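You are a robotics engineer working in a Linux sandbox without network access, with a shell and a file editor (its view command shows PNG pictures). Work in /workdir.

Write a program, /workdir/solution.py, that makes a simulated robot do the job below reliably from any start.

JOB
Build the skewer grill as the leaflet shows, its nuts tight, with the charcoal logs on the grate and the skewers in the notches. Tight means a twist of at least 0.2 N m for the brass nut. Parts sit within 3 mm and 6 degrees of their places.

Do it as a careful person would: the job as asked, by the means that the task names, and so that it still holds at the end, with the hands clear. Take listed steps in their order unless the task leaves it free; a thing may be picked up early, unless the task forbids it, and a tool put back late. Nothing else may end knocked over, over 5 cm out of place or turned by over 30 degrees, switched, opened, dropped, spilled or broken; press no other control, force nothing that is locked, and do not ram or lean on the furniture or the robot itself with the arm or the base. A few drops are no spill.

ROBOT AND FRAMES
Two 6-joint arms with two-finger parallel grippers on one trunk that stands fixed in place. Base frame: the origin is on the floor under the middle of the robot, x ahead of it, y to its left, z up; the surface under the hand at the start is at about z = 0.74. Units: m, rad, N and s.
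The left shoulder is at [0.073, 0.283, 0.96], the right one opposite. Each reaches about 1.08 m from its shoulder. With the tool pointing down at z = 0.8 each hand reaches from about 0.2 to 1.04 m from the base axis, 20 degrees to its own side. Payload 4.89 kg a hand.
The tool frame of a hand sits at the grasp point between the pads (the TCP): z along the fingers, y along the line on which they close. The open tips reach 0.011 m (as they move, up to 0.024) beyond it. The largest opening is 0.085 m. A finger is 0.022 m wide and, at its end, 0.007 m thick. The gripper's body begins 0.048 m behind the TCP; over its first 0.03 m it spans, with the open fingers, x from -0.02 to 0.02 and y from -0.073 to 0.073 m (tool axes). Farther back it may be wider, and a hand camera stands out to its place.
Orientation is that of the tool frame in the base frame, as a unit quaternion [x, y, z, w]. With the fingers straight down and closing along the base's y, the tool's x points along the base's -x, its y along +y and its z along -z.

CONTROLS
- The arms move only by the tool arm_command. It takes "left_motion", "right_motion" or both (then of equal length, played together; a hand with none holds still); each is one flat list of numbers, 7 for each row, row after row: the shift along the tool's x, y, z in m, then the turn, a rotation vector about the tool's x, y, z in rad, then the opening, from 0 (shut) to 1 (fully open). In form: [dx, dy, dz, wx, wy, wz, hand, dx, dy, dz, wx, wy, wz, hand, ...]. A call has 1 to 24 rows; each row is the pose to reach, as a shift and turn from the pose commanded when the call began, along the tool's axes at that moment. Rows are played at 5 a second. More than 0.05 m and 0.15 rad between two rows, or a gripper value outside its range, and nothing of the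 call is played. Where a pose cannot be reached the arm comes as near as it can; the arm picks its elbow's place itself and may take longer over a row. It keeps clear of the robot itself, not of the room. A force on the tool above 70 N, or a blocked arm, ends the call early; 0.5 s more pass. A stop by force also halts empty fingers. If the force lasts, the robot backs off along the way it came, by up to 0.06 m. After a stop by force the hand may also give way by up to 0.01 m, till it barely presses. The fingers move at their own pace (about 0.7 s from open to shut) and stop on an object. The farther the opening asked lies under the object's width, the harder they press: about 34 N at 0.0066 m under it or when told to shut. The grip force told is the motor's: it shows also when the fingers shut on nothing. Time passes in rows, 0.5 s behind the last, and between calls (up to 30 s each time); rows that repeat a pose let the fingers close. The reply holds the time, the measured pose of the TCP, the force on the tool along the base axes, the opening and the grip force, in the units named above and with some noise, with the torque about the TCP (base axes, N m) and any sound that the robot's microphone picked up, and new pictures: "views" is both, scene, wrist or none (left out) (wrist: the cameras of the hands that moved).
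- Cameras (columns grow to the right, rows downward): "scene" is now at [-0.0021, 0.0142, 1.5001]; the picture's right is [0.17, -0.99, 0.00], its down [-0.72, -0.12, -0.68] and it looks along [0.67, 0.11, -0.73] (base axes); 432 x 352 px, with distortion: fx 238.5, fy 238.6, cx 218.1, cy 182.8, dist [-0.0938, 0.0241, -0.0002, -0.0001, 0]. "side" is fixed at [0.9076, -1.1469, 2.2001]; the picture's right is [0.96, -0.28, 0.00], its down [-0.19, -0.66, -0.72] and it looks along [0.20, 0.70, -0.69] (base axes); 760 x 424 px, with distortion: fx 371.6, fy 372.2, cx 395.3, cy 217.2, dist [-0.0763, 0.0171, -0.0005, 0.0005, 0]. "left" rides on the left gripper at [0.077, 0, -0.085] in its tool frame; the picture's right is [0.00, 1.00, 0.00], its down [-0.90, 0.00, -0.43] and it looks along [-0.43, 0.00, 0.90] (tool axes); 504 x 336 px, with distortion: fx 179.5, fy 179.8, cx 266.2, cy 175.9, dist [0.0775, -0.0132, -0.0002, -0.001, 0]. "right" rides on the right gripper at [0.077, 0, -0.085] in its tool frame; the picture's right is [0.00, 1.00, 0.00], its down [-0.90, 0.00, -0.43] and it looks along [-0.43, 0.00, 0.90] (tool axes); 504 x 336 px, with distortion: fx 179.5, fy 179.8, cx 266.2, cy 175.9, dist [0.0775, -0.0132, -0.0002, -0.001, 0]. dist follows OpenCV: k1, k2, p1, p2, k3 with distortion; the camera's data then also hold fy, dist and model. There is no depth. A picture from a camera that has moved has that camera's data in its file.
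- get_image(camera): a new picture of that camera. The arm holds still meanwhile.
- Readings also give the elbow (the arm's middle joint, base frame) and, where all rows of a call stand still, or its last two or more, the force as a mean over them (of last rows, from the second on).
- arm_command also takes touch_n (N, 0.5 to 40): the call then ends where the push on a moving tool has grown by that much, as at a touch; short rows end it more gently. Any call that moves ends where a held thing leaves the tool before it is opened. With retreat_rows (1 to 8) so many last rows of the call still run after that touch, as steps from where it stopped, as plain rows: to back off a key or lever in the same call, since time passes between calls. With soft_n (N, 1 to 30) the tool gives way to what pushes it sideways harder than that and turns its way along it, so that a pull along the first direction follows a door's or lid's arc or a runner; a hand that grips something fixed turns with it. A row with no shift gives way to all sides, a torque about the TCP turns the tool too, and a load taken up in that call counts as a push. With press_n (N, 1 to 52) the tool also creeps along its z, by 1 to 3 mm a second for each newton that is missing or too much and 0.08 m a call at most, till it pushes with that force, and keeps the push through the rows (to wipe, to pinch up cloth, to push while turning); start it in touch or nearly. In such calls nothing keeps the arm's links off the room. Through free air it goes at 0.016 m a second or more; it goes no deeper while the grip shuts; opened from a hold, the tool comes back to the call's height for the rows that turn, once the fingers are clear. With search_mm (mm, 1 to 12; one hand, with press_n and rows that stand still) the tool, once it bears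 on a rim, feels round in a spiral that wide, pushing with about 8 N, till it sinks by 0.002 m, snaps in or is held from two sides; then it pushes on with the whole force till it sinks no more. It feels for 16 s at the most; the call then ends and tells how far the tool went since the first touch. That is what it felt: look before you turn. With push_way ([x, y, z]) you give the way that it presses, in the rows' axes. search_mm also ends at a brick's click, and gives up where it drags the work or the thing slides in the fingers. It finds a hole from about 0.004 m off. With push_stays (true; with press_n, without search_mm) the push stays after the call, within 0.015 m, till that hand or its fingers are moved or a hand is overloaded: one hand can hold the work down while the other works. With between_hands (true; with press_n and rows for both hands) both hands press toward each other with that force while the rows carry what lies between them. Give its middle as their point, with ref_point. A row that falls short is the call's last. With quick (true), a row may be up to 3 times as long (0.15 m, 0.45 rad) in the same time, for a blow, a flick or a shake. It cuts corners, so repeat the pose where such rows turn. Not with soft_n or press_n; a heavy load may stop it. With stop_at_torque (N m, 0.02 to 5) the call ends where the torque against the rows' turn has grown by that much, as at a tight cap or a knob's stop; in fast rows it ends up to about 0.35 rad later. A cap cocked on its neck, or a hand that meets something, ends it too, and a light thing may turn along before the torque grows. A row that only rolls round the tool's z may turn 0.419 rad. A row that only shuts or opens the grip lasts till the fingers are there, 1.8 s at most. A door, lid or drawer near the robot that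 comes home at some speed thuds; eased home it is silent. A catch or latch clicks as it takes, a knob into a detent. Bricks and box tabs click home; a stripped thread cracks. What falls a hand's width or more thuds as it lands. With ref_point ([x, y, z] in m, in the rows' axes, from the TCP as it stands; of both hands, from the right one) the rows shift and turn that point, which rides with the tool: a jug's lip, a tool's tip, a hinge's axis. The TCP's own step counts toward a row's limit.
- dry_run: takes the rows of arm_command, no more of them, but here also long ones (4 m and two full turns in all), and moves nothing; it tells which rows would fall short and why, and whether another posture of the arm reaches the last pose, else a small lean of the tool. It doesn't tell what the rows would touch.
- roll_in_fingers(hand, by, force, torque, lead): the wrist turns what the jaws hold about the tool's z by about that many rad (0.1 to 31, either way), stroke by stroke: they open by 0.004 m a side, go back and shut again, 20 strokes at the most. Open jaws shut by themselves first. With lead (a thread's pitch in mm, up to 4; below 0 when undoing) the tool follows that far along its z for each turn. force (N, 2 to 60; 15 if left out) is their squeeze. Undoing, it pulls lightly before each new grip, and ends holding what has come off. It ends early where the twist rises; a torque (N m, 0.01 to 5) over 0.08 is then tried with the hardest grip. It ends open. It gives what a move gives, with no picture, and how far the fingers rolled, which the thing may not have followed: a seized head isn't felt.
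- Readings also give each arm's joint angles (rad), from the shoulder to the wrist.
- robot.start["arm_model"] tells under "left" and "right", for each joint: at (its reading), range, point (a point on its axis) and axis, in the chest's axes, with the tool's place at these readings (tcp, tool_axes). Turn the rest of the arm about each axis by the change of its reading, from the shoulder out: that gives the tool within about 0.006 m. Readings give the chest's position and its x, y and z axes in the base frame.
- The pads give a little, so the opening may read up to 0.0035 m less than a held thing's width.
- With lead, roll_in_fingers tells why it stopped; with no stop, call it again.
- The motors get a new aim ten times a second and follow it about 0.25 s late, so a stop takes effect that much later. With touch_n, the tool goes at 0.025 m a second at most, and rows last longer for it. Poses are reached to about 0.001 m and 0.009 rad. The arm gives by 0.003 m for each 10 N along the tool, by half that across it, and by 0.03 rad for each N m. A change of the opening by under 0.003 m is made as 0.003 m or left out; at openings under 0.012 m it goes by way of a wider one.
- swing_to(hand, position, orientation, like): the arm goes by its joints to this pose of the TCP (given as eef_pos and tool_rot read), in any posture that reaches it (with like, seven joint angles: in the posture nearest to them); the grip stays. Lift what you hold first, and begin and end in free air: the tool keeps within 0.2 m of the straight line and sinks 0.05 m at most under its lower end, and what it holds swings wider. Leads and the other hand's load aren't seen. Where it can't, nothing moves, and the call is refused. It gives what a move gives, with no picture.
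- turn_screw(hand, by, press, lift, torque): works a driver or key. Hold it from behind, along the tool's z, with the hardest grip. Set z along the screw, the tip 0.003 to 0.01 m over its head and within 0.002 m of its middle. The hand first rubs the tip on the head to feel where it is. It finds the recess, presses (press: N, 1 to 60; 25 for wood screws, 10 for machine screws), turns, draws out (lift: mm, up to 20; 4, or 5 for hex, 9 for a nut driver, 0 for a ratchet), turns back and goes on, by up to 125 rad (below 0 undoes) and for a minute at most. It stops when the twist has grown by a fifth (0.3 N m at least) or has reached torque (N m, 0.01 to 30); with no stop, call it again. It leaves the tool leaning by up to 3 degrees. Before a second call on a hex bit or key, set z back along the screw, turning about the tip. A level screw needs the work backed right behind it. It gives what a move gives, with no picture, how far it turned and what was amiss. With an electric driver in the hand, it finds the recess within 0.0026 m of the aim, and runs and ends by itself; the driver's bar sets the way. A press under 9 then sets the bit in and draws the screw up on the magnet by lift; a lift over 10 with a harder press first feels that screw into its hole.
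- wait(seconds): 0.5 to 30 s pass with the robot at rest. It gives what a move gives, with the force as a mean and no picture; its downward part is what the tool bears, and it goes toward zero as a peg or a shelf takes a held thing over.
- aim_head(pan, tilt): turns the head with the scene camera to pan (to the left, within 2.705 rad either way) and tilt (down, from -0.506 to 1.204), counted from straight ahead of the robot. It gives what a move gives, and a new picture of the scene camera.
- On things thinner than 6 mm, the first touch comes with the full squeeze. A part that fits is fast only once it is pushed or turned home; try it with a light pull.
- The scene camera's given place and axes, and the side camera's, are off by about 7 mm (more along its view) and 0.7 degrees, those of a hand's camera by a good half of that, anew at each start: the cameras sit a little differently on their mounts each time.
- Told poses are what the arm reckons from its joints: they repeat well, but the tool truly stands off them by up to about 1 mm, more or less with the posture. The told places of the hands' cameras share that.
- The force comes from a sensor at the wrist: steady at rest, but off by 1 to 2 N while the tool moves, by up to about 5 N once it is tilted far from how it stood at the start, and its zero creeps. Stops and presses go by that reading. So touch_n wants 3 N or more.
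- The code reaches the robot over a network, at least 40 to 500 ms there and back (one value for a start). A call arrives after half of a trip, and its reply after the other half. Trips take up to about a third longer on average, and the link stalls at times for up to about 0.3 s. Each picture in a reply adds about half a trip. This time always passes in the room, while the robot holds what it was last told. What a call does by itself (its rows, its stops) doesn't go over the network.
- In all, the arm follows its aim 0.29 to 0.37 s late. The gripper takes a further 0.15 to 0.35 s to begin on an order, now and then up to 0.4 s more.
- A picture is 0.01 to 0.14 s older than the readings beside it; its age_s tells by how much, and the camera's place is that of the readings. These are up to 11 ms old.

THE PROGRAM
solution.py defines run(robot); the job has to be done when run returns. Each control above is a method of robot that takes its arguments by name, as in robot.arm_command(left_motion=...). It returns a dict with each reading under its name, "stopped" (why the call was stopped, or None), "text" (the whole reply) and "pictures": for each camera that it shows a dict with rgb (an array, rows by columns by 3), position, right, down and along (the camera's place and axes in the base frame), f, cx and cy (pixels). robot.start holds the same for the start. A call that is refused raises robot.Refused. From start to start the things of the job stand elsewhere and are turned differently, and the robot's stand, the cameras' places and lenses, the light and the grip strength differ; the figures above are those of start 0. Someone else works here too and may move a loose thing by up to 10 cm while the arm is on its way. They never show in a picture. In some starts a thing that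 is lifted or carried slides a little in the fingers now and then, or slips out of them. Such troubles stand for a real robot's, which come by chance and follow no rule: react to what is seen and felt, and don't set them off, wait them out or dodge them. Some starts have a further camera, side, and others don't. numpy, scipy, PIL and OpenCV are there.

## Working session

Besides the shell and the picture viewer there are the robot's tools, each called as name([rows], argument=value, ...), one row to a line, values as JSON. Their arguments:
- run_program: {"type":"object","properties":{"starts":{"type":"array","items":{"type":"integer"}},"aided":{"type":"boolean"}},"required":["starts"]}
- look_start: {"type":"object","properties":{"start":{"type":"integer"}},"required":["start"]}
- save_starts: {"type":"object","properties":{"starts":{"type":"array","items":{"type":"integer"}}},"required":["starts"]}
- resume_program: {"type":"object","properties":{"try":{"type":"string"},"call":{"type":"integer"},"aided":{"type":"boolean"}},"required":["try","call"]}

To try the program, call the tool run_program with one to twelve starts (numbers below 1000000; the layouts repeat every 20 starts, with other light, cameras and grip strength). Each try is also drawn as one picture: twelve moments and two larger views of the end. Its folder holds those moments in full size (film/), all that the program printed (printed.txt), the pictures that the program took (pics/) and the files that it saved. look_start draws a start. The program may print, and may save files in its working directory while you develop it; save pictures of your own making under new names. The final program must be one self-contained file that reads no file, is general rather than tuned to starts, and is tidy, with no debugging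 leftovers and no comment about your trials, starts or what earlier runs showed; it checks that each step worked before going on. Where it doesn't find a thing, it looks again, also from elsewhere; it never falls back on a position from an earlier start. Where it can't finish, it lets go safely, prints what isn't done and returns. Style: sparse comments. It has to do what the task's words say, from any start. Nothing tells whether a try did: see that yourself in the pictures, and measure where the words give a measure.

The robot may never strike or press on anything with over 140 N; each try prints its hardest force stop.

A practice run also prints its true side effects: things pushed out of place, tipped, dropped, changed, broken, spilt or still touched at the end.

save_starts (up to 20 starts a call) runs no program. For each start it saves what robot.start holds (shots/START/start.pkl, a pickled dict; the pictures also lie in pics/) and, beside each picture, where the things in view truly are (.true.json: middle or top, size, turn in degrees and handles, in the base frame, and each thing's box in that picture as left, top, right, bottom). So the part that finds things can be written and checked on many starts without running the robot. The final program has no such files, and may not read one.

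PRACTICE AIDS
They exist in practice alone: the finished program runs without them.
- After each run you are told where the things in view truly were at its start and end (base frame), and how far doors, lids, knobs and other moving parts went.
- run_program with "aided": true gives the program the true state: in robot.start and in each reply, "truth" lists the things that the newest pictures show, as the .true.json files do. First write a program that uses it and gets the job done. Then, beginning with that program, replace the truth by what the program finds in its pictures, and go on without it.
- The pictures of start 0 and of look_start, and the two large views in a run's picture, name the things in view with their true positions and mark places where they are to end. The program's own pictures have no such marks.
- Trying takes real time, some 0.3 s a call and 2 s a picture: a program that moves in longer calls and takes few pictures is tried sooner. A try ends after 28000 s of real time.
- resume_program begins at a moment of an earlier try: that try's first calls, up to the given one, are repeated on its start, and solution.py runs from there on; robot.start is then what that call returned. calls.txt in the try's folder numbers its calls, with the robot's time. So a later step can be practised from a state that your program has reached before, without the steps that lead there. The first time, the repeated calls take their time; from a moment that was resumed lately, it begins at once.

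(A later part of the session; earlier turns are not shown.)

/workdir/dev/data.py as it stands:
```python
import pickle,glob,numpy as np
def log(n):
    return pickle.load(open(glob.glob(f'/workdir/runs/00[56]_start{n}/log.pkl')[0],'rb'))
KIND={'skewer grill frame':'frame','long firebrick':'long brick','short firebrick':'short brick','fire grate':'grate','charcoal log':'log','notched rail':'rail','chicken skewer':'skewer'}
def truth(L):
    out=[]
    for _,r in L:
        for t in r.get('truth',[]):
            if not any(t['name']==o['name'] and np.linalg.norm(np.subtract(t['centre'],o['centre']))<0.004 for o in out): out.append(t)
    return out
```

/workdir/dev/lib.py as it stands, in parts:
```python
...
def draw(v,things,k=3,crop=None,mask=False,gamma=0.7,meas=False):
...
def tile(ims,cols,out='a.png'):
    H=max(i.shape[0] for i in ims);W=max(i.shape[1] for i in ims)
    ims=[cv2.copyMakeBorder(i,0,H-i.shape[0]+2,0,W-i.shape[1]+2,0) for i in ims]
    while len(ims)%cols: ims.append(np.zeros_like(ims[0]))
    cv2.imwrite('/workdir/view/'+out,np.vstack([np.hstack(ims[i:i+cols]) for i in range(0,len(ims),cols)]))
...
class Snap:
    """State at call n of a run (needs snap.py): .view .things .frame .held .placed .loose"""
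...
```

```bash
cd /workdir && cut -c1-200 runs/010_start14/notes.txt | sed -n 10,80p; echo; sed -n '/^236 /,$p' runs/010_start4/notes.txt | cut -c1-200 | head -50
```

```text
10     point 11.8
10     point 9.67
10     point 7.48
10     point 9.86
10     confirmed [('nut', 'ight', 696, 70, 747, 0.96), ('nut', 'ight', 592, -170, 747, 0.84), ('nut', 'ight', 695, 215, 747, 0.92), ('nut', 'ight', 904, 283, 747, 0.85)]
15 camera left [2.6 -1.6 0.7 -0.3 -1.1 -7.8] frame [810.1 90.5]
23 camera right [4.7 1.6 3.6 0.8 -5.2 0.3] frame [809.0 90.1]
23 choose grate [803.5 -123.3] (0, 0) 3.75 right lean 0 gcost 0 open 65 roll 0.05
24   part [-0.2 0.4 -0.0 -0.0 0.0 3.6] 0.871
25   part [0.4 -0.4 0.0 -0.0 0.0 -0.7] 0.85
27   part [0.4 0.5 0.0 0.0 0.0 -2.5] 0.807
28   shut 58.1 [-0.2 -0.7 3.5] [0.7 -0.3 -0.6 -2.1 5.2 -5.4]
28   gripped [-0.3 -0.0 0.1 -0.1 0.4 1.0]
29   held [-0.1 0.0 0.0 -0.1 -0.2 0.4] 0.731 F [-0.1 -0.3 -4.4] open 58.1
30 TEXT row 4 (right hand): the held thing left the tool; the commanded pose is now the measured one
30 TROUBLE the grate has slipped out of the fingers [768.3 -126.1 902.9]
33     stays board [-1.7 0.2 0.0 -0.0 -0.0 2.2] 0.672
33     stays skewer [0.0 -0.4 -0.0 -0.0 0.0 8.6] 0.834
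33     stays skewer [-1.1 0.1 0.0 0.0 0.0 11.7] 0.7
33     stays skewer [0.1 1.1 -0.0 0.0 0.0 6.6] 0.837
33     stays nut [-0.9 1.2 -0.0 0.0 0.0 -642.0] 0.922
33     confirmed [('grate', 'ight', 803, -122, 749, 0.9), ('grate', 'down', 805, -122, 749, 0.66), ('grate', 'down', 724, -286, 757, 0.32)]
33 choose grate [802.6 -121.8] (0, 0) 4.45 right lean -15 gcost 1 open 65 roll 0.05
34   part [0.4 0.1 -0.0 0.0 0.0 -1.8] 0.79
35   part [0.5 0.1 0.0 0.0 0.0 0.5] 0.85
37   part [0.0 -0.1 0.0 0.0 0.0 0.6] 0.851
38   shut 58.1 [-0.4 1.2 0.7] [-0.2 0.3 -0.1 2.5 1.6 1.1]
38   gripped [-0.1 -0.1 0.1 -0.2 0.1 3.4]
39   held [-9.8 0.3 -5.7 -0.1 196.2 3.6] 0.857 F [-0.6 0.8 -3.6] open 58.1
41   held [-17.2 -0.1 -9.5 -0.7 438.8 -3.7] 0.583 F [0.4 -0.4 -3.1] open 58.1
41   frame [0.0 0.2 0.1 -0.0 -0.0 1.9] 0.485
42   held [0.0 0.0 0.1 -0.0 0.7 -0.1] 0.401 F [1.5 -8.8 -2.9] open 58.1
42   frame [1.1 0.2 -0.5 0.0 0.0 -5.2] 0.389
42 TROUBLE the frame is not where it was [809.6 55.7 815.0]
43 TEXT row 9 (right hand): the held thing left the tool; the commanded pose is now the measured one
43 TROUBLE the grate has slipped out of the fingers [734.7 -91.5 908.1]
46   frame [2.2 0.6 0.1 -0.0 -0.0 11.7] 0.42
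46     confirmed []
46     stays rail [0.0 0.4 -0.0 0.0 0.0 1.7] 0.847
46     stays rail [0.2 0.4 -0.0 0.0 -0.0 1.5] 0.93
46     stays skewer [0.2 0.5 -0.0 0.0 -0.0 -3.9] 0.856
46     stays skewer [-0.2 -0.3 0.0 -0.0 0.0 1.9] 0.823
46     stays nut [0.1 1.1 -0.0 0.0 -0.0 -82.1] 0.757
46     stays nut [0.2 -0.8 -0.0 -0.0 0.0 -87.4] 0.885
46     confirmed [('grate', 'down', 807, -284, 757, 0.31)]
50   frame [1.6 -1.7 0.0 -0.0 0.0 4.7] 0.5
50     stays rail [-0.2 -1.5 0.0 -0.0 0.0 3.1] 0.779
50     stays nut [-0.3 -1.0 0.0 0.0 0.0 19.3] 0.897
50     stays nut [0.5 0.7 0.0 0.0 -0.0 -91.5] 0.823
50     confirmed []
61     stays leaflet [-0.6 -0.6 -0.0 -0.0 0.0 0.2] 0.856
61   frame [8.3 0.6 -0.2 0.0 0.0 -3.4] 0.758
61     stays board [2.1 -0.3 0.0 -0.0 -0.0 0.9] 0.651
61     stays rail [-0.1 -1.0 -0.0 0.0 0.0 -4.7] 0.864
61     stays rail [0.2 0.4 0.0 -0.0 0.0 -8.2] 0.889
61     stays short brick [-1.9 2.2 0.0 -0.0 0.0 -1.9] 0.992
61     stays short brick [0.8 -0.3 -0.0 -0.0 -0.0 15.5] 0.941
61     stays long brick [3.4 3.0 -0.0 -0.0 0.0 43.5] 0.942
61     stays long brick [-0.5 -0.0 0.0 -0.0 0.0 1.8] 0.971
61     stays long brick [0.9 -0.4 -0.0 -0.0 -0.0 -0.4] 0.964
61     stays long brick [-0.1 1.5 -0.0 -0.0 0.0 24.2] 0.913
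61     stays log [0.2 0.7 0.0 -0.0 0.0 27.9] 0.983
61     stays log [5.6 2.8 0.0 0.0 -0.0 76.0] 0.977
61     stays log [-0.5 0.1 0.0 0.0 0.0 16.9] 0.946
61     stays skewer [-0.0 -0.2 -0.0 0.0 -0.0 -4.0] 0.803
61     stays skewer [1.0 0.3 -0.0 -0.0 -0.0 -7.8] 0.8
61     stays skewer [0.6 -0.4 -0.0 -0.0 -0.0 -11.0] 0.77
61     stays skewer [0.0 1.0 0.0 0.0 0.0 24.4] 0.786
61     stays nut [0.3 0.6 0.0 0.0 -0.0 -604.7] 0.899
61     stays nut [-0.2 -0.5 0.0 -0.0 -0.0 -71.1] 0.921
61     stays nut [0.1 0.2 0.0 0.0 -0.0 523.6] 0.887

236   off [0.2 0.5 15.0 -0.4 -0.5 0.0] (0, 0, 0)
237   in row 5 (left hand): TOUCH [-0.2 -0.4 5.7 -1.4 -4.9 -0.0] [0.0 0.0 1.2]
239 choose nut [559.5 -125.6] (135.2, -58.0) 2.91 left lean 0 gcost 0 open 55 roll 0
240   part [0.3 -0.0 -0.0 0.0 0.0 -36.3] 0.75
241   part [0.0 0.0 0.0 0.0 0.0 0.0] None
243   part [0.0 0.0 0.0 0.0 0.0 0.0] None
244   shut 24.8 [-0.2 -0.2 0.6] [0.3 -0.2 -0.3 4.0 2.0 4.1]
244   gripped [0.0 0.0 0.0 0.0 0.0 0.0]
245   held [-0.0 0.1 0.0 -0.0 0.0 -0.0] 0.169 F [0.0 -0.3 -0.8] open 24.8
245 TROUBLE the nut does not sit in the fingers as it should [559.7 -124.8 797.4]
247   laid [-0.4 0.4 -0.2 -0.3 1.0 1.8]
252   frame [-0.8 0.3 -0.4 0.0 -0.0 -2.4] 0.901
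252   sits log (-70.5, 0) [-0.2 0.5 0.0 -0.3 0.2 8.7] 0.863
252   sits log (70.5, 0) [0.7 1.0 0.1 -0.1 0.1 7.9] 0.879
252   sits log (0, 0) [-0.5 0.4 0.1 -0.2 0.1 5.3] 0.833
252     confirmed [('nut', 'ight', 510, -10, 747, 0.94), ('nut', 'side', 510, -14, 753, 0.72), ('nut', 'side', 681, 97, 753, 1.0), ('nut', 'down', 510, -10, 747, 0.63), ('nut', 'down', 685, 100, 747, 
255   frame [0.4 0.0 0.0 -0.0 0.0 0.9] 0.875
255   sits log (-70.5, 0) [-0.1 0.7 0.0 -0.2 0.1 12.0] 0.742
255   sits log (70.5, 0) [0.8 1.1 0.0 0.1 -0.2 7.4] 0.783
255   sits log (0, 0) [-0.4 0.6 0.1 0.0 -0.1 9.1] 0.86
```

View /workdir/runs/010_start14/film.png

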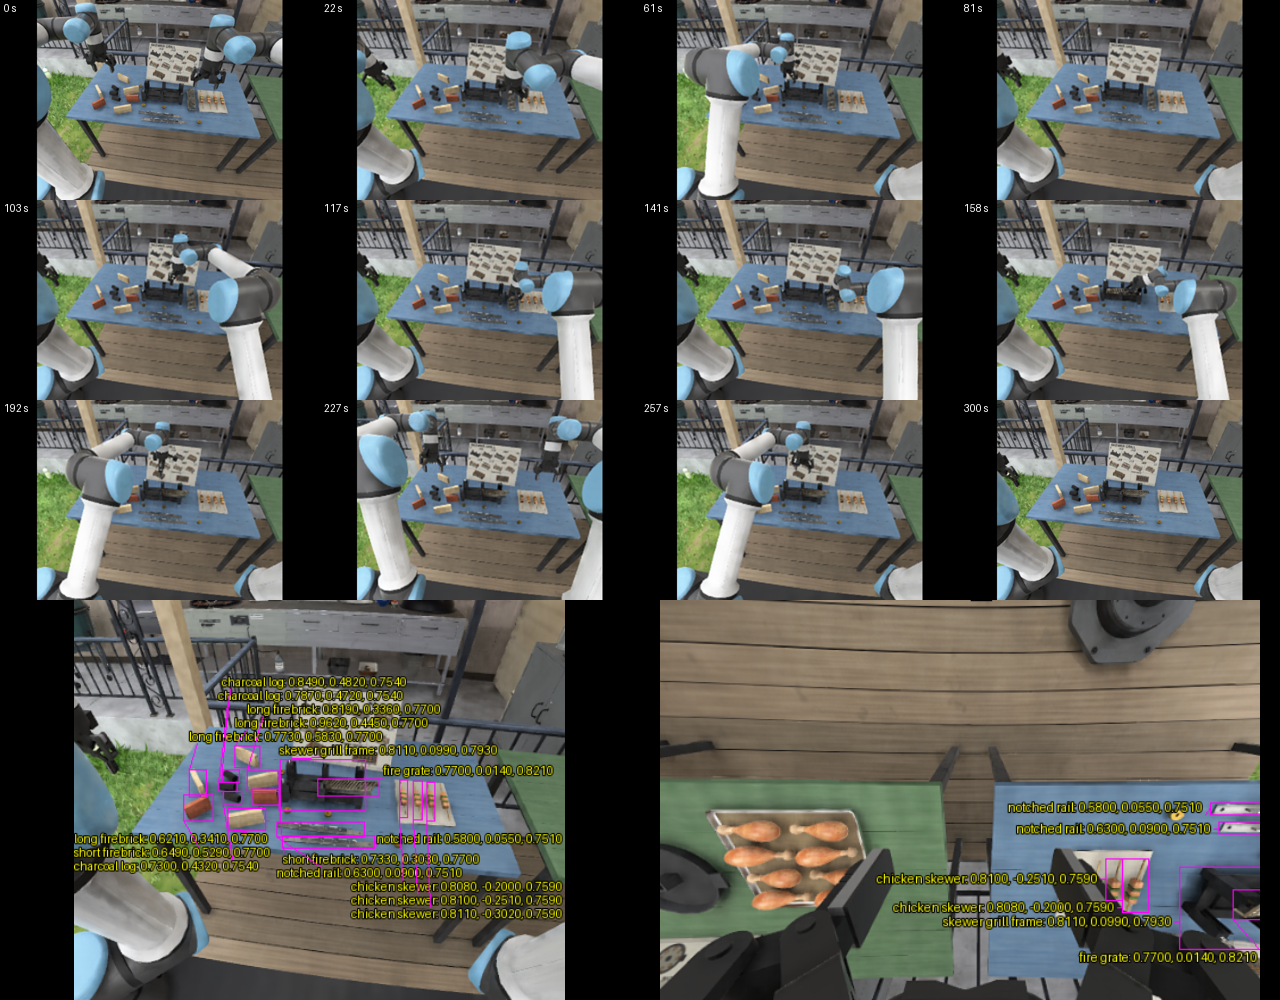

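```bash
cd /workdir && export OMP_NUM_THREADS=1 OPENBLAS_NUM_THREADS=1 && grep "point" runs/010_start17/notes.txt | cut -c1-60 | tr '\n' ';' | sed 's/  */ /g'; echo; grep -B8 -A3 "UNPLACED" runs/010_start7/notes.txt | grep "sits\|UNPL\| in \|held" | cut -c1-150; cat > dev/w1.py <<'E'
from lib import *
ims=[]
for run,n in (('010_start17',327),('010_start17',345),('010_start4',241),('010_start4',245)):
    s=Snap(run,n,'before'); ims.append(draw(s.view,s.things,2,(100,40,430,300)))
tile(ims,2)
E
cd dev && python3 w1.py
```

```text
10 point -3.69;10 point -1.29;10 point -5.83;10 point -8.51;327 point -1.14;327 TROUBLE the skewer points the other way [660.6 -497.5 80;333 point 0.275;345 point -5.95;345 TROUBLE the skewer points the other way [676.5 -395.3 81;351 point -0.903;351 TROUBLE the skewer points the other way [652.8 -547.5 80;357 point -11.7;357 TROUBLE the skewer points the other way [495.3 -521.4 80;363 point -3.03;363 TROUBLE the skewer points the other way [653.3 -547.9 81;369 point -11.8;369 TROUBLE the skewer points the other way [503.2 -470.7 80;375 point 0.617;391 point -9.24;391 TROUBLE the skewer points the other way [493.4 -518.7 81;397 point -0.236;397 TROUBLE the skewer points the other way [651.3 -546.7 81;403 point 1.41;421 point -3.67;421 TROUBLE the skewer points the other way [495.4 -521.1 81;427 point 3.55;
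77   in row 3 (left hand): TOUCH [-0.3 -0.6 4.0 -2.0 -2.2 2.9] [-0.2 -0.2 0.2]
82   sits log (-70.5, 0) [0.5 0.3 0.0 0.1 0.1 -2.2] 0.856
82   sits log (70.5, 0) [12.2 -0.5 0.0 0.1 -0.0 1.4] 0.708
82 UNPLACED log (70.5, 0, 47.0, 0)
82   sits log (0, 0) [3.9 -1.0 0.0 0.0 -0.1 -0.2] 0.604
82 UNPLACED log (0, 0, 47.0, 0)
116   in row 3 (left hand): TOUCH [-0.3 -0.4 2.1 -2.3 2.7 -1.7] [0.5 0.1 0.8]
121   sits log (-70.5, 0) [-0.5 0.3 0.0 0.1 0.1 -3.4] 0.843
121   sits log (70.5, 0) [-3.8 -0.2 -0.0 0.1 0.0 -1.3] 0.658
121 UNPLACED log (70.5, 0, 47.0, 0)
121   sits log (0, 0) [-1.3 0.3 0.0 0.1 0.1 -6.2] 0.93
```

View /workdir/view/a.png

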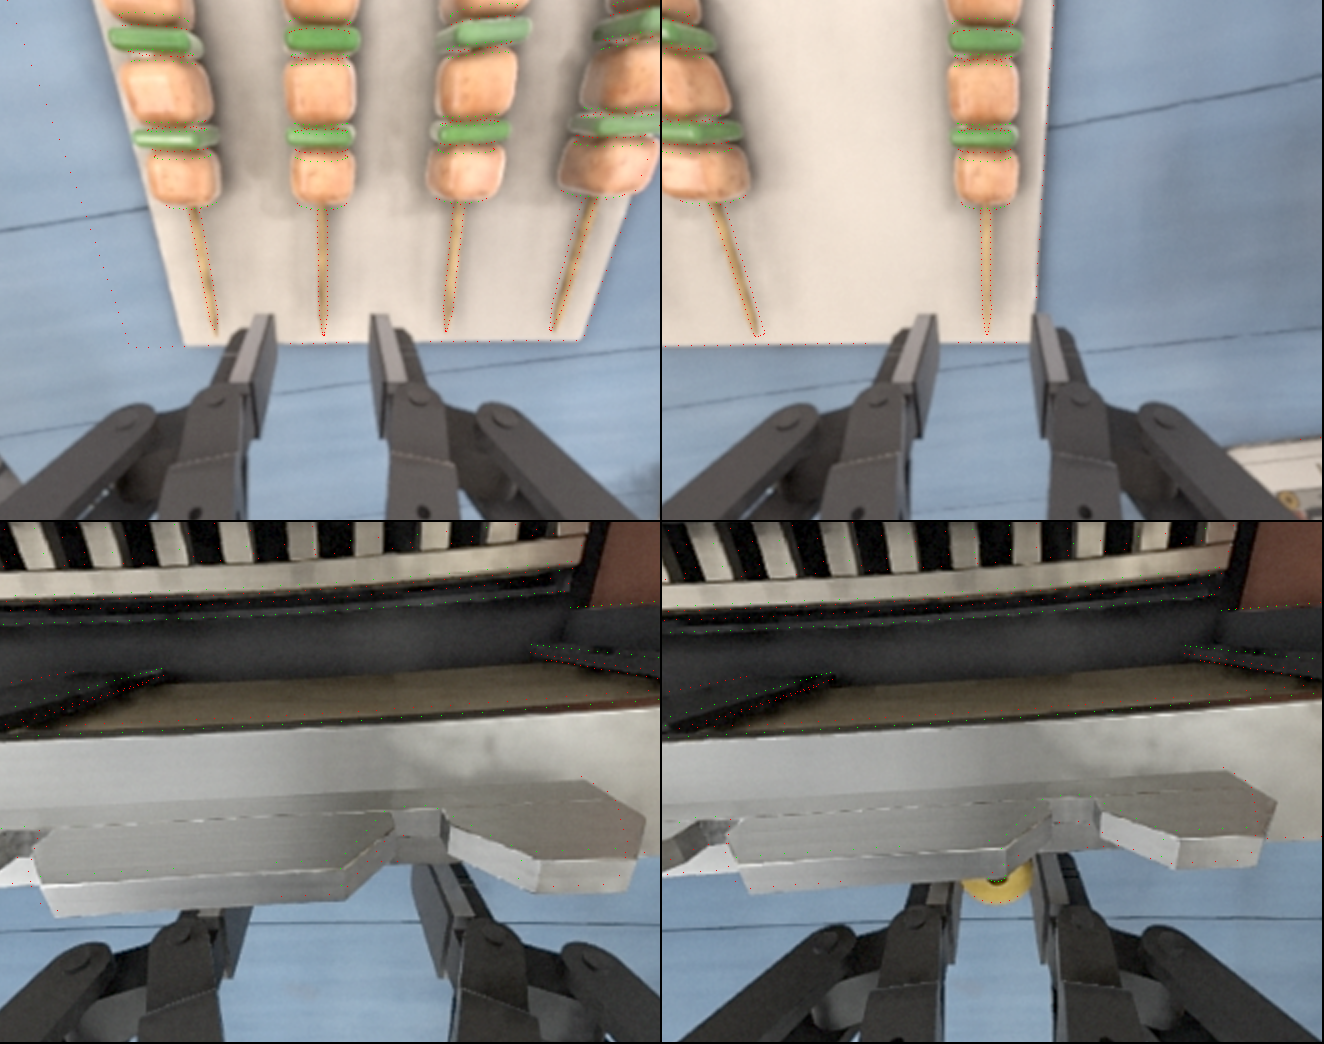

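```bash
cd /workdir && export OMP_NUM_THREADS=1 OPENBLAS_NUM_THREADS=1 && awk '$1>=37 && $1<=135' runs/010_start7/notes.txt | grep -v "stays\|  part\|frame" | cut -c1-130; cat > dev/w1.py <<'E'
from lib import *
ims=[]
for run,n in (('010_start7',76),('010_start7',81),('010_start11',193),('010_start11',194)):
    s=Snap(run,n,'before'); ims.append(draw(s.view,s.things,2,(100,20,430,280)))
tile(ims,2)
E
cd dev && python3 w1.py
```

```text
38   sits grate (0, 0) [-0.1 0.3 1.1 0.4 1.1 1.4] 0.931
38 choose log [837.5 290.8] (-70.5, 0) 0.427 left lean 0 gcost 0 open 62 roll 0
44   shut 32 [0.4 -0.3 1.2] [-0.3 0.0 0.2 -0.8 5.6 0.5]
44   gripped [-0.3 -0.4 0.0 0.0 0.1 -5.2]
45   held [0.0 -0.0 0.0 0.0 0.1 -0.0] 1 F [-0.1 -0.5 0.1] open 32
46   held [0.0 -0.0 0.0 0.0 0.1 -0.7] 0.818 F [-0.3 0.7 0.2] open 32
47   held [0.0 -0.0 0.0 0.0 0.1 0.2] 0.977 F [0.0 -0.2 1.0] open 32
48   off [-0.3 -0.2 5.0 0.0 0.4 4.1] (0, 0, 0)
49   in row 3 (left hand): TOUCH [-0.1 -0.0 0.3 -1.3 -1.1 -4.4] [0.2 -0.3 1.5]
51 choose log [630.9 393.9] (70.5, 0) 0.208 left lean 0 gcost 0 open 62 roll 0
56   shut 32.3 [0.1 -0.6 0.8] [0.4 -0.1 0.5 -2.4 3.2 -5.9]
56   gripped [0.5 -0.4 0.0 0.0 0.1 -5.7]
57   held [0.0 0.0 0.0 0.0 0.1 0.2] 1 F [-0.1 -0.2 -0.6] open 32
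58   held [-0.0 -0.0 0.0 0.0 0.0 -0.5] 0.841 F [-0.5 -0.7 0.9] open 32
59   held [-0.0 0.0 0.0 0.0 0.0 -0.2] 0.932 F [0.8 -0.2 0.3] open 32
61   off [0.4 0.0 5.0 0.0 0.6 0.0] (0, 0, 0)
62   in row 3 (left hand): TOUCH [-0.3 -0.6 0.2 0.0 0.6 0.0] [-0.1 0.3 1.5]
64 choose log [567.1 454.4] (0, 0) 3.77 left lean -15 gcost 1.34 open 39 roll 0
69   shut 32.3 [-0.2 -1.3 0.8] [0.4 -0.3 0.0 0.2 -6.4 -0.9]
69   gripped [-0.1 -0.3 0.0 0.0 0.1 -2.6]
70   held [0.0 -0.0 0.0 0.0 0.2 -0.4] 1 F [-0.5 -0.7 0.1] open 32.3
71   held [-0.0 0.0 0.0 -0.0 0.1 -0.2] 0.947 F [-0.8 -0.3 1.1] open 32.3
72   held [-22.2 0.2 -0.1 -0.5 468.2 -4.8] 0.558 F [-0.6 -0.1 0.8] open 32.3
76   off [0.2 -1.1 4.7 -5.6 -3.6 -3.1] (0, 0, 0)
77   in row 3 (left hand): TOUCH [-0.3 -0.6 4.0 -2.0 -2.2 2.9] [-0.2 -0.2 0.2]
82   sits log (-70.5, 0) [0.5 0.3 0.0 0.1 0.1 -2.2] 0.856
82   sits log (70.5, 0) [12.2 -0.5 0.0 0.1 -0.0 1.4] 0.708
82 UNPLACED log (70.5, 0, 47.0, 0)
82   sits log (0, 0) [3.9 -1.0 0.0 0.0 -0.1 -0.2] 0.604
82 UNPLACED log (0, 0, 47.0, 0)
82 choose log [665.4 126.2] (70.5, 0) 0.194 left lean 0 gcost 0 open 62 roll 0
88   shut 32.3 [-0.3 -0.2 1.0] [0.4 0.3 -0.3 1.3 4.2 -5.6]
88   gripped [0.4 -0.5 0.0 0.0 0.0 -9.2]
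89   held [0.0 0.0 0.0 0.0 -0.0 -0.1] 0.667 F [0.2 0.2 -0.7] open 32.3
90   held [-0.0 0.0 0.0 0.0 -0.0 -0.4] 0.822 F [-0.5 0.0 0.7] open 32.3
91   held [8.3 0.1 8.3 0.2 -164.0 2.4] 0.548 F [-0.6 2.3 9.1] open 32
95   off [0.1 -0.4 5.1 -4.5 -4.1 -1.9] (0, 0, 0)
96   in row 3 (left hand): TOUCH [-1.0 -0.2 2.9 -0.0 0.1 0.6] [-1.1 0.8 2.6]
98 choose log [664.9 47.4] (0, 0) 1.08 left lean 0 gcost 0 open 52 roll 0
103   shut 32 [-0.3 -0.8 0.8] [0.5 0.1 -0.3 5.6 2.7 -2.3]
103   gripped [0.0 -0.3 0.0 0.0 0.0 -2.2]
104   held [0.0 -0.1 -2.8 -0.0 -0.3 -0.0] 0.581 F [0.4 0.1 -0.4] open 32
105   held [0.0 -0.1 0.0 0.0 0.1 0.0] 0.591 F [0.0 0.0 -0.1] open 32
106   held [1.8 0.2 5.9 0.0 43.7 1.3] 0.395 F [-0.4 0.3 0.1] open 32
110   off [0.4 0.0 4.8 4.8 -0.6 -4.8] (0, 0, 0)
111   in row 3 (left hand): TOUCH [0.1 0.1 4.3 3.4 -2.0 -4.8] [-0.9 -0.4 1.2]
112   held [0.0 -0.0 -2.0 0.0 -1.0 -0.6] 0.644 F [-0.3 0.2 0.0] open 32
115   off [-0.1 0.1 4.7 4.6 -1.5 5.5] (0, 0, 0)
116   in row 3 (left hand): TOUCH [-0.3 -0.4 2.1 -2.3 2.7 -1.7] [0.5 0.1 0.8]
121   sits log (-70.5, 0) [-0.5 0.3 0.0 0.1 0.1 -3.4] 0.843
121   sits log (70.5, 0) [-3.8 -0.2 -0.0 0.1 0.0 -1.3] 0.658
121 UNPLACED log (70.5, 0, 47.0, 0)
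121   sits log (0, 0) [-1.3 0.3 0.0 0.1 0.1 -6.2] 0.93
121 choose log [664.7 109.5] (70.5, 0) 0.247 left lean 0 gcost 0 open 62 roll 0
126   shut 32.3 [-0.5 -0.3 0.7] [0.7 -1.0 0.0 0.1 5.6 1.4]
126   gripped [0.1 0.2 0.0 0.0 -0.1 -7.6]
127   held [-0.0 0.0 0.0 0.0 -0.1 0.4] 0.795 F [-0.2 0.2 -0.9] open 32.3
128   held [-0.0 -0.0 0.0 -0.0 -0.2 0.4] 0.773 F [-0.3 0.0 0.0] open 32.3
129   held [-0.0 0.0 0.0 0.0 -0.1 0.3] 0.844 F [0.2 -0.8 0.2] open 32.3
130   off [-0.2 -0.1 4.7 4.2 6.7 2.1] (0, 0, 0)
131   in None [-0.1 -0.2 -0.6 -1.4 -1.9 2.2] [-1.2 0.3 5.0]Traceback (most recent call last):
  File "/workdir/dev/w1.py", line 4, in <module>
    s=Snap(run,n,'before'); ims.append(draw(s.view,s.things,2,(100,20,430,280)))
                                       ~~~~^^^^^^^^^^^^^^^^^^^^^^^^^^^^^^^^^^^^
  File "/workdir/dev/lib.py", line 23, in draw
    im=((v.rgb[:,:,::-1]/255.)**gamma*255).astype(np.uint8)
         ^^^^^
AttributeError: 'NoneType' object has no attribute 'rgb'
```

View /workdir/view/a.png

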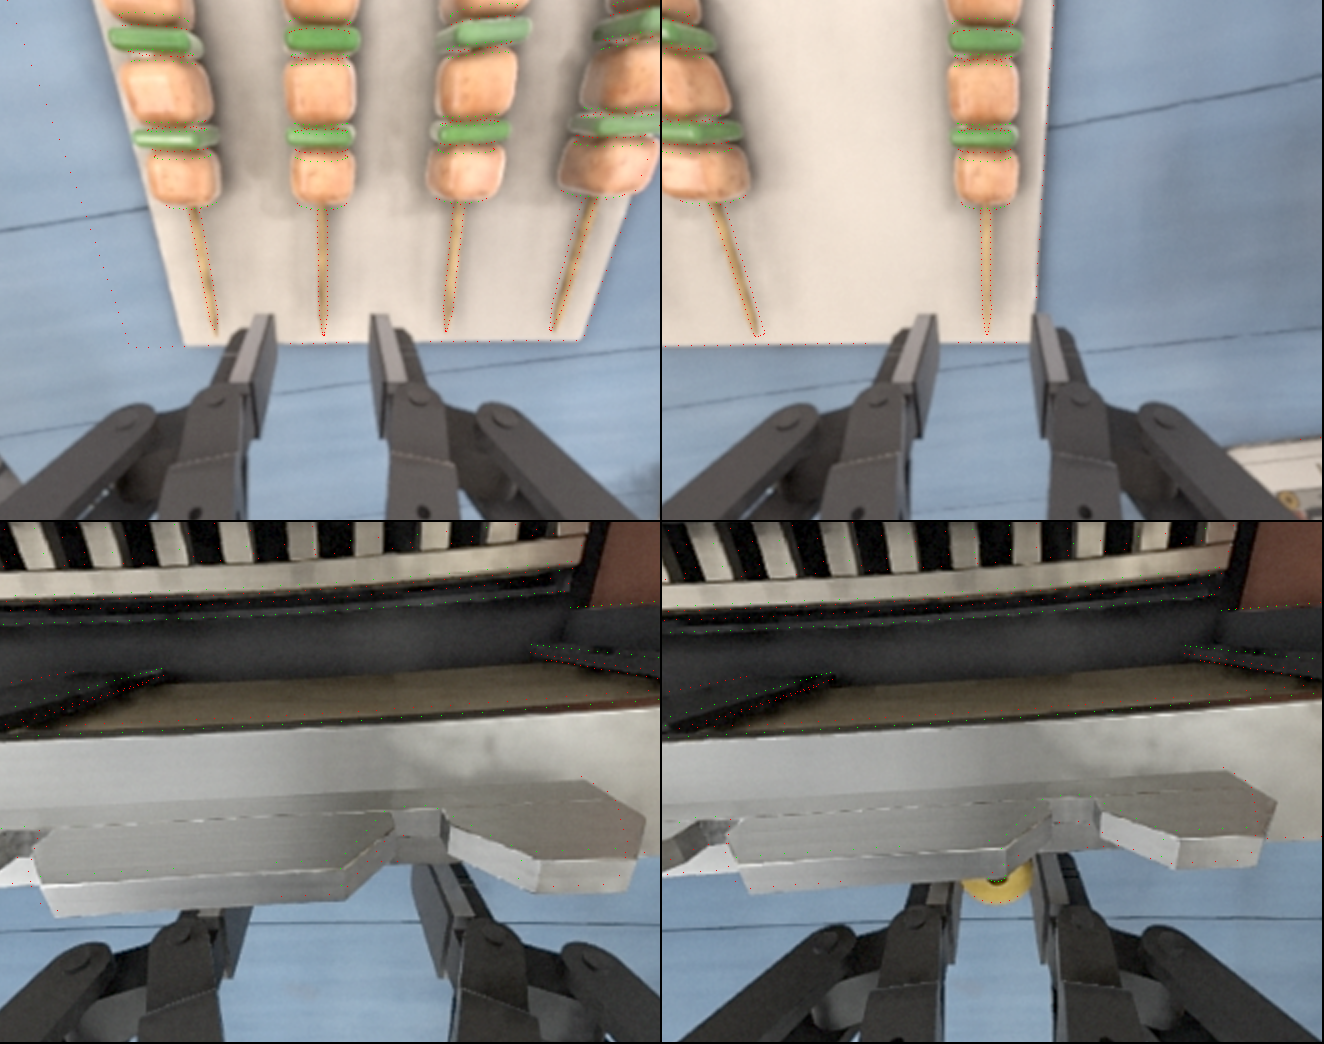

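```bash
cd /workdir && export OMP_NUM_THREADS=1 OPENBLAS_NUM_THREADS=1 && cat > dev/w1.py <<'E'
from lib import *
ims=[]
for run,n in (('010_start7',72),('010_start7',91),('010_start11',193),('010_start11',194)):
    s=Snap(run,n,'before'); ims.append(draw(s.view,s.things,2,(100,20,430,280)))
tile(ims,2)
E
cd dev && python3 w1.py; awk '$1>=186' ../runs/010_start11/notes.txt | grep -v "stays" | cut -c1-150 | head -30
```

```text
186   shut 3.8 [0.5 0.6 2.5] [-0.2 -0.5 -1.0 -4.1 -1.0 -1.7]
186   gripped [0.1 0.0 0.0 0.0 -0.4 -1.0]
187   held [3.5 0.0 -2.2 0.0 -104.5 -2.3] 0.887 F [0.5 0.7 -2.6] open 3.8
188 TEXT row 12 (left hand): the held thing left the tool; the commanded pose is now the measured one
188 TROUBLE the rail has slipped out of the fingers [789.2 34.5 927.4]
191   frame [0.0 -0.2 -0.2 0.0 -0.0 2.6] 0.749
191   sits log (0, 0) [-0.3 0.1 0.0 0.1 0.1 3.5] 0.403
191   sits log (70.5, 0) [0.7 0.9 0.1 0.2 0.2 -2.4] 0.557
191   sits log (-70.5, 0) [-0.1 0.0 0.0 0.1 0.1 2.8] 0.899
191   sits rail (0, 58.0) [-0.2 0.0 0.2 0.2 1.1 -0.0] 0.761
191     confirmed []
194   frame [-0.1 -0.0 0.0 -0.0 -0.0 1.3] 0.73
194   sits log (0, 0) [-1.8 0.3 -0.0 0.1 0.0 11.6] 0.301
194 UNPLACED log (0, 0, 47.0, 0)
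194   sits log (70.5, 0) [1.2 0.4 -0.0 -0.1 -0.0 2.5] 0.683
194   sits log (-70.5, 0) [0.5 -0.1 0.0 0.0 0.1 3.8] 0.756
194   sits rail (0, 58.0) [0.2 -0.3 0.6 -0.8 -0.6 -2.3] 0.833
194     confirmed []
194     confirmed []
205   frame [-0.1 -0.3 -0.1 0.0 0.0 -1.8] 0.76
205   sits log (70.5, 0) [0.2 0.2 0.1 -0.1 0.0 1.4] 0.748
205   sits log (-70.5, 0) [0.5 -0.4 0.1 -0.1 -0.1 1.8] 0.606
205   sits rail (0, 58.0) [0.2 -0.5 0.6 -0.1 -0.6 -2.4] 0.823
205     confirmed [('rail', 'ight', 768, -318, 759, 0.44), ('rail', 'ight', 656, -427, 759, 0.31), ('rail', 'side', 1189, -430, 751, 0.54)]
205     confirmed [('log', 'ight', 1207, -483, 754, 0.75)]
208   frame [0.2 0.2 -0.1 -0.0 -0.0 1.4] 0.7
208   sits log (70.5, 0) [1.0 0.4 -0.0 -0.1 0.0 5.6] 0.65
208   sits log (-70.5, 0) [0.5 -0.1 0.0 -0.0 0.0 7.8] 0.77
208   sits rail (0, 58.0) [0.2 -0.2 0.6 -0.7 -2.6 -3.1] 0.835
208     confirmed []
```

View /workdir/view/a.png

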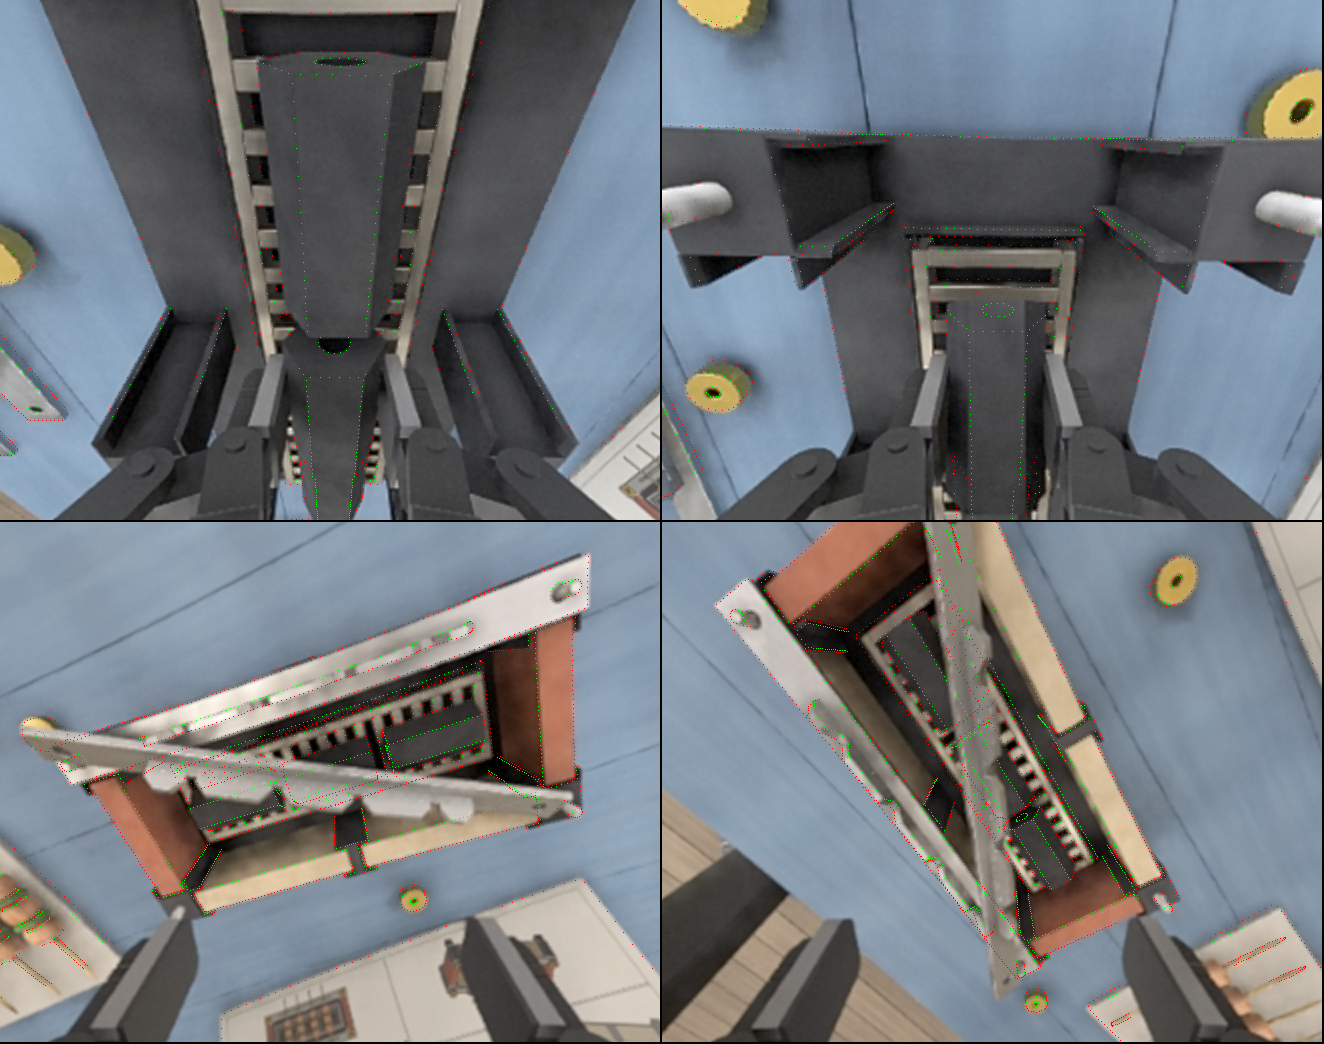

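```bash
cd /workdir && cat > dev/w2.py <<'E'
import re,sys,glob
for f in sorted(glob.glob(f'/workdir/runs/{sys.argv[1]}_*/notes.txt')):
    kind=None;out=[]
    for l in open(f):
        m=re.match(r'(\d+) (choose|shift) (\w+)',l)
        if m: kind=m[3]; 
        if m and kind in sys.argv[2:]: out.append('| '+kind[:4]+' '+' '.join(re.findall(r'lean (\S+)',l)))
        m=re.match(r'(\d+)   held \[(.*?)\] (\S+) F \[(.*?)\]',l)
        if m and kind in sys.argv[2:]:
            x=m[2].split(); out.append(f'{x[2]}/{x[4]}/{m[3][:4]}')
        m=re.match(r'(\d+)   in (\S+).*?\[(.*?)\]',l)
        if m and kind in sys.argv[2:]: out.append('in'+m[3].split()[2])
    print(f.split('/')[3][4:],' '.join(out).replace('-0.0','0').replace('0.0/','0/'))
E
python3 dev/w2.py 010 grate rail; echo; python3 dev/w2.py 010 skewer; echo; python3 dev/w2.py 010 nut;  echo; python3 dev/w2.py 010 long short
```

```text
start0 | grat 0 0/0.6/0.78 0.1/-0.4/0.71 0.1/-0.7/0.74 in0.2 | rail 0 0/0/0.97 0/0/0.97 0/-0.1/0.96 in0.5 | rail 0 0/-0.1/0.94 0/-0.2/0.98 0/-0.2/0.97 in0.7
start11 | grat 0 0/0.6/0.74 0.1/0.6/0.77 0.1/0.5/0.76 in0.4 | rail 0 0/-0.3/0.89 0/-0.3/0.88 0/-0.3/0.94 in1.7 | rail -15 -2.2/-104.5/0.88
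start14 | grat 0 0/-0.2/0.73 | grat -15 -5.7/196.2/0.85 -9.5/438.8/0.58 0.1/0.7/0.40
start17 | grat 0 0/-0.4/0.76 0.1/0.6/0.71 0.2/0.9/0.78 in0.6 | rail 0 0/0/0.93 0/0/0.95 0/0.1/0.95 in1.0 | rail 0 0/0/0.92 5.8/0.1/0.94 0/0.1/0.98 in6.2 0/-0.4/0.83 in6.1 -1.3/-10.2/0.99 in11.1 0/0.1/0.99 in4.5
start4 | grat 0 0/0.4/0.81 0/1.5/0.78 -0.1/1.7/0.81 in0.1 | rail 0 0/-0.1/0.98 0/0.1/0.98 0/0.1/0.98 in0.9 | rail 0 0/-0.2/0.94 0/0.1/0.94 0/0.2/0.92 in0.7
start6 | grat 0 0/-0.2/0.76 0.2/0.7/0.75 0.1/0.5/0.76 in0 | rail 0 0/-0.1/0.97 0/-0.2/0.97 0/-0.2/0.98 in0.1 | rail 0 0/0/0.92 0/0/0.95 0/-0.1/0.96 in0.6
start7 | grat 0 0/0.3/0.77 0.1/-0.5/0.79 0.1/-0.6/0.74 in0.4 | rail 0 0/0/0.97 0/0/0.96 0/-0.1/0.95 in0.3 | rail 0 0/0.1/0.98 0/0/0.91 0/-0.1/0.95 in0.5
start9 | grat 0 0.1/0.8/0.80 0.1/0/0.76 0.1/-0.3/0.81 in0 | rail 0 0/0.1/0.98 0/0/0.97 0/0/0.96 in0.8 | rail 0 0/0/0.96 0/-0.2/0.97 0/-0.2/0.96 in0.6

start0 | skew 0 | skew 0 | skew 0 | skew 0 | skew 0 | skew 15 0/0/0.66 0/0/0.66 0/0.1/0.69 in-0.5 | skew 15 0/0/0.62 0/0/0.71 0/0/0.73 in-0.2 | skew 15 0/0/0.74 0/0/0.81 0/0/0.79 in0.1 | skew -15 | skew 15 0/0/0.68 0/0/0.62 0/0/0.69 in0.0
start11 
start14 
start17 | skew 0 | skew 0 0/0/0.65 0/0/0.6 0/0/0.64 in0.1 | skew 0 | skew 0 | skew 0 | skew 15 | skew 0 | skew -15 0/0.1/0.62 0/0/0.79 0/0.1/0.74 in-0.7 | skew 15 | skew -15 | skew -15 0/0.1/0.75 0/0/0.70 0/-0.1/0.76 in0.3 | skew -15 | skew 0 0/-0.1/0.64 0/0/0.55 0/0/0.56 in-0.2
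start4 
start6 | skew 0 0/-0.1/0.70 0/0/0.58 0/0/0.68 in0.0 | skew 0 0/0/0.78 0/0/0.63 0/0/0.63 in-0.3 | skew 0 | skew 0 | skew 0 | skew 0 | skew 15 0/0/0.64 0/0/0.55 0/0/0.72 in-0.7 | skew 15 | skew -15 | skew 0 0/0.1/0.77 0/0/0.56 0/0/0.66 in0.1
start7 | skew 0 0/0/0.7 0/0/0.77 0/0/0.72 in0.6 | skew 0 0/0/0.78 0/0/0.63 0/0/0.66 in0.1 | skew 0 | skew 0 0/0/0.57 0/0/0.72 0/0/0.65 in0 | skew -15 | skew 0 0/0/0.77 0/0/0.6 0/0/0.61 in0.2
start9 | skew 0 | skew 0 | skew 0 0/112.0/0.67 0/0/0.54 0/0/0.49 in-1.9 | skew 0 0/0/0.62 0/0/0.54 0/0/0.51 in-0.1 | skew -15 | skew -15 | skew 15 | skew 0 | skew 15 0/0/0.65 0/0/0.65 0/0/0.66 in0.1 | skew -15 0/0/0.64 0/0/0.73 0/-0.1/0.78 in-0.3

start0 | nut 0 0/0/1 0/0/1 0/0/0.91 in6.3 | nut 0 0/0/1 0/0/1 -0.5/-0.1/1 in6.1 | nut 0 | nut 0 0/0/0.66 0/0/0.91 0/0/0.75 in6.4 | nut 0 0/0/1 0/0/1 0/0/1 in5.5
start11 
start14 
start17 | nut 0 0/0/1 0/0/0.91 0/0/1 in5.6 | nut 0 0/0/1 0.8/0/1 0/0/0.91 in6.8 | nut 0 0/0/1 0/0/0.92 0/0/0.84 in7.0 | nut 0 0/0/0.22 | nut 0 0/0/1 0/0/0.91 0/0/1 in6.0
start4 | nut 0 0/0/1 0/0/0.91 0/0/1 in5.9 | nut 0 0/0/1 0/0/0.91 0/0/0.83 in5.3 | nut 0 0/0/1 0/0/0.91 0/0/1 in5.7 | nut 0 0/0/0.16
start6 | nut 0 0/0/1 0/0/1 0/0/1 in10.7 0/0/1 in5.1 | nut 0 0/0/0.57 0/0/0.75 0/0/0.83 in6.8 | nut 0 0/0/1 0/0/1 0/0/0.91 in5.7 | nut 0 0/0/1 0/0/0.91 0/0/1 in5.8
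start7 | nut 0 0/0/1 0/0/1 0/0/0.91 in5.6 | nut 0 0/0/1 0/0/0.91 0/0/1 in6.1 | nut 0 0/0/0.83 0/0/1 0/0/1 in5.2 | nut 0 0/0/1 0/0/1 0/0/1 in6.1
start9 | nut 0 0/0/0.91 0/0/1 0/0/1 in6.4 | nut 0 0/0/1 0/0/0.91 0/0/1 in7.1 | nut 0 0/0/0.65 1.4/0/1 0/0/0.91 in7.5 | nut 0 0/0/0.91 0/0/1 0/0/1 in6.4

start0 | long 0 0/-0.1/0.98 0/0.1/1 0/0/1 in-0.4 | long 0 0/-0.1/0.98 0/0.1/1 0/0.1/1 in0.2 | long 0 0/0/0.90 0/0.1/0.95 0/0.1/0.98 in-0.4 | long 0 0/-0.1/1 0/0/0.92 0/0/1 in0.1 | shor 0 0/0.1/0.97 0/0/0.94 0/0/0.97 in0.8 | shor 0 0/0.2/0.90 -6.2/0.2/1 0/-0.1/0.95 in-0.5
start11 | long 0 0/0.3/1 0/0.2/1 0/0.2/1 in-0.3 | long 0 0/0/0.98 0/-0.1/1 0/-0.1/1 in-0.5 | long 0 0/0/1 0/0/1 0/0.1/1 in0.1 | long 0 0/0.1/1 0/0.2/0.97 0/0.2/0.96 in-0.3 | shor 0 0/0/0.97 0/-0.1/0.98 0/-0.1/1 in-0.2 | shor -15 0/-0.1/0.87 0/0/0.91 0/0.1/0.96 in0.3
start14 
start17 | long 0 0/0/0.98 | long 0 0/0/1 0/0.1/1 0/0.1/1 in0.3 | long 0 0/-0.1/0.96 0/-0.1/0.96 0/0/0.96 in0.0 | long 0 0/0/1 0/0/1 0/0/1 in0.0 | long 0 0/0/1 0/0/1 0/0/1 in-0.1 | shor 0 0/-0.1/1 0/-0.1/0.95 0/-0.1/1 in0.6 | shor 0 0/0.1/0.93 -6.1/0/1 0/-0.1/0.98 in-0.4
start4 | long 0 0/-0.1/0.98 0/0.1/1 0/0.1/1 in0.0 | long 0 0/0/1 0/0.1/0.97 0/0.1/1 in-0.5 | long 0 0/0.1/1 0/0.2/1 0/0.1/1 in-0.2 | long 0 0/0.1/0.97 0/0.2/0.96 0/0.1/0.97 in-0.2 | shor 0 0/0.1/0.83 0/0.1/0.98 0/0/0.97 in0.1 | shor 0 0/0/0.97 0/0/0.95 0/0/1 in-0.3
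start6 | long 0 0/0/1 0/0/1 0/0/1 in-0.8 | long 0 0/-0.1/1 0/0.1/1 0/0.1/1 in-0.6 | long 0 0/-0.1/1 0/-0.1/1 0/-0.1/1 in-0.2 | long 0 0/0/0.97 0/0/1 0/0.1/0.98 in-1.0 | shor 0 0/0.1/1 0/0.1/0.98 0/0.1/1 in1.2 | shor 0 0/0/1 | shor 0 0/0/0.94 0/-0.1/0.94 0/-0.1/1 in-0.6
start7 | long 0 0/0/1 0/0/1 0/0/1 in58.7 0/0.1/1 in58.7 0/0.1/1 in-0.4 | long 0 0/0/1 0/0.1/1 0/0/1 in0.3 | long 0 0/0.1/1 0/0.1/1 0/0.1/1 in-0.2 | long 0 0/0/0.97 0/0.1/1 0/0.1/1 in-0.1 | shor 0 0/0.2/0.97 0/0.1/0.98 0/0.1/0.98 in20.5 0/0.1/1 in-0.3 | shor 0 0/0/1 0/0/0.94 0/-0.1/0.97 in0.3
start9 | long 0 0/0/0.98 0/0.1/1 0/0.1/1 in-0.1 | long 0 0/0/1 0/0/1 0/0.1/1 in-0.1 | long 0 0/0/1 0/0/0.98 0/0/1 in-0.3 | long 0 0/0/0.93 0/0.1/0.97 0/0.1/0.98 in0.0 | shor 0 0/0/1 0/0/0.98 0/0/0.97 in0.2 | shor 0 0/0/1 0/0/0.97 0/0/0.97 in0.1
```

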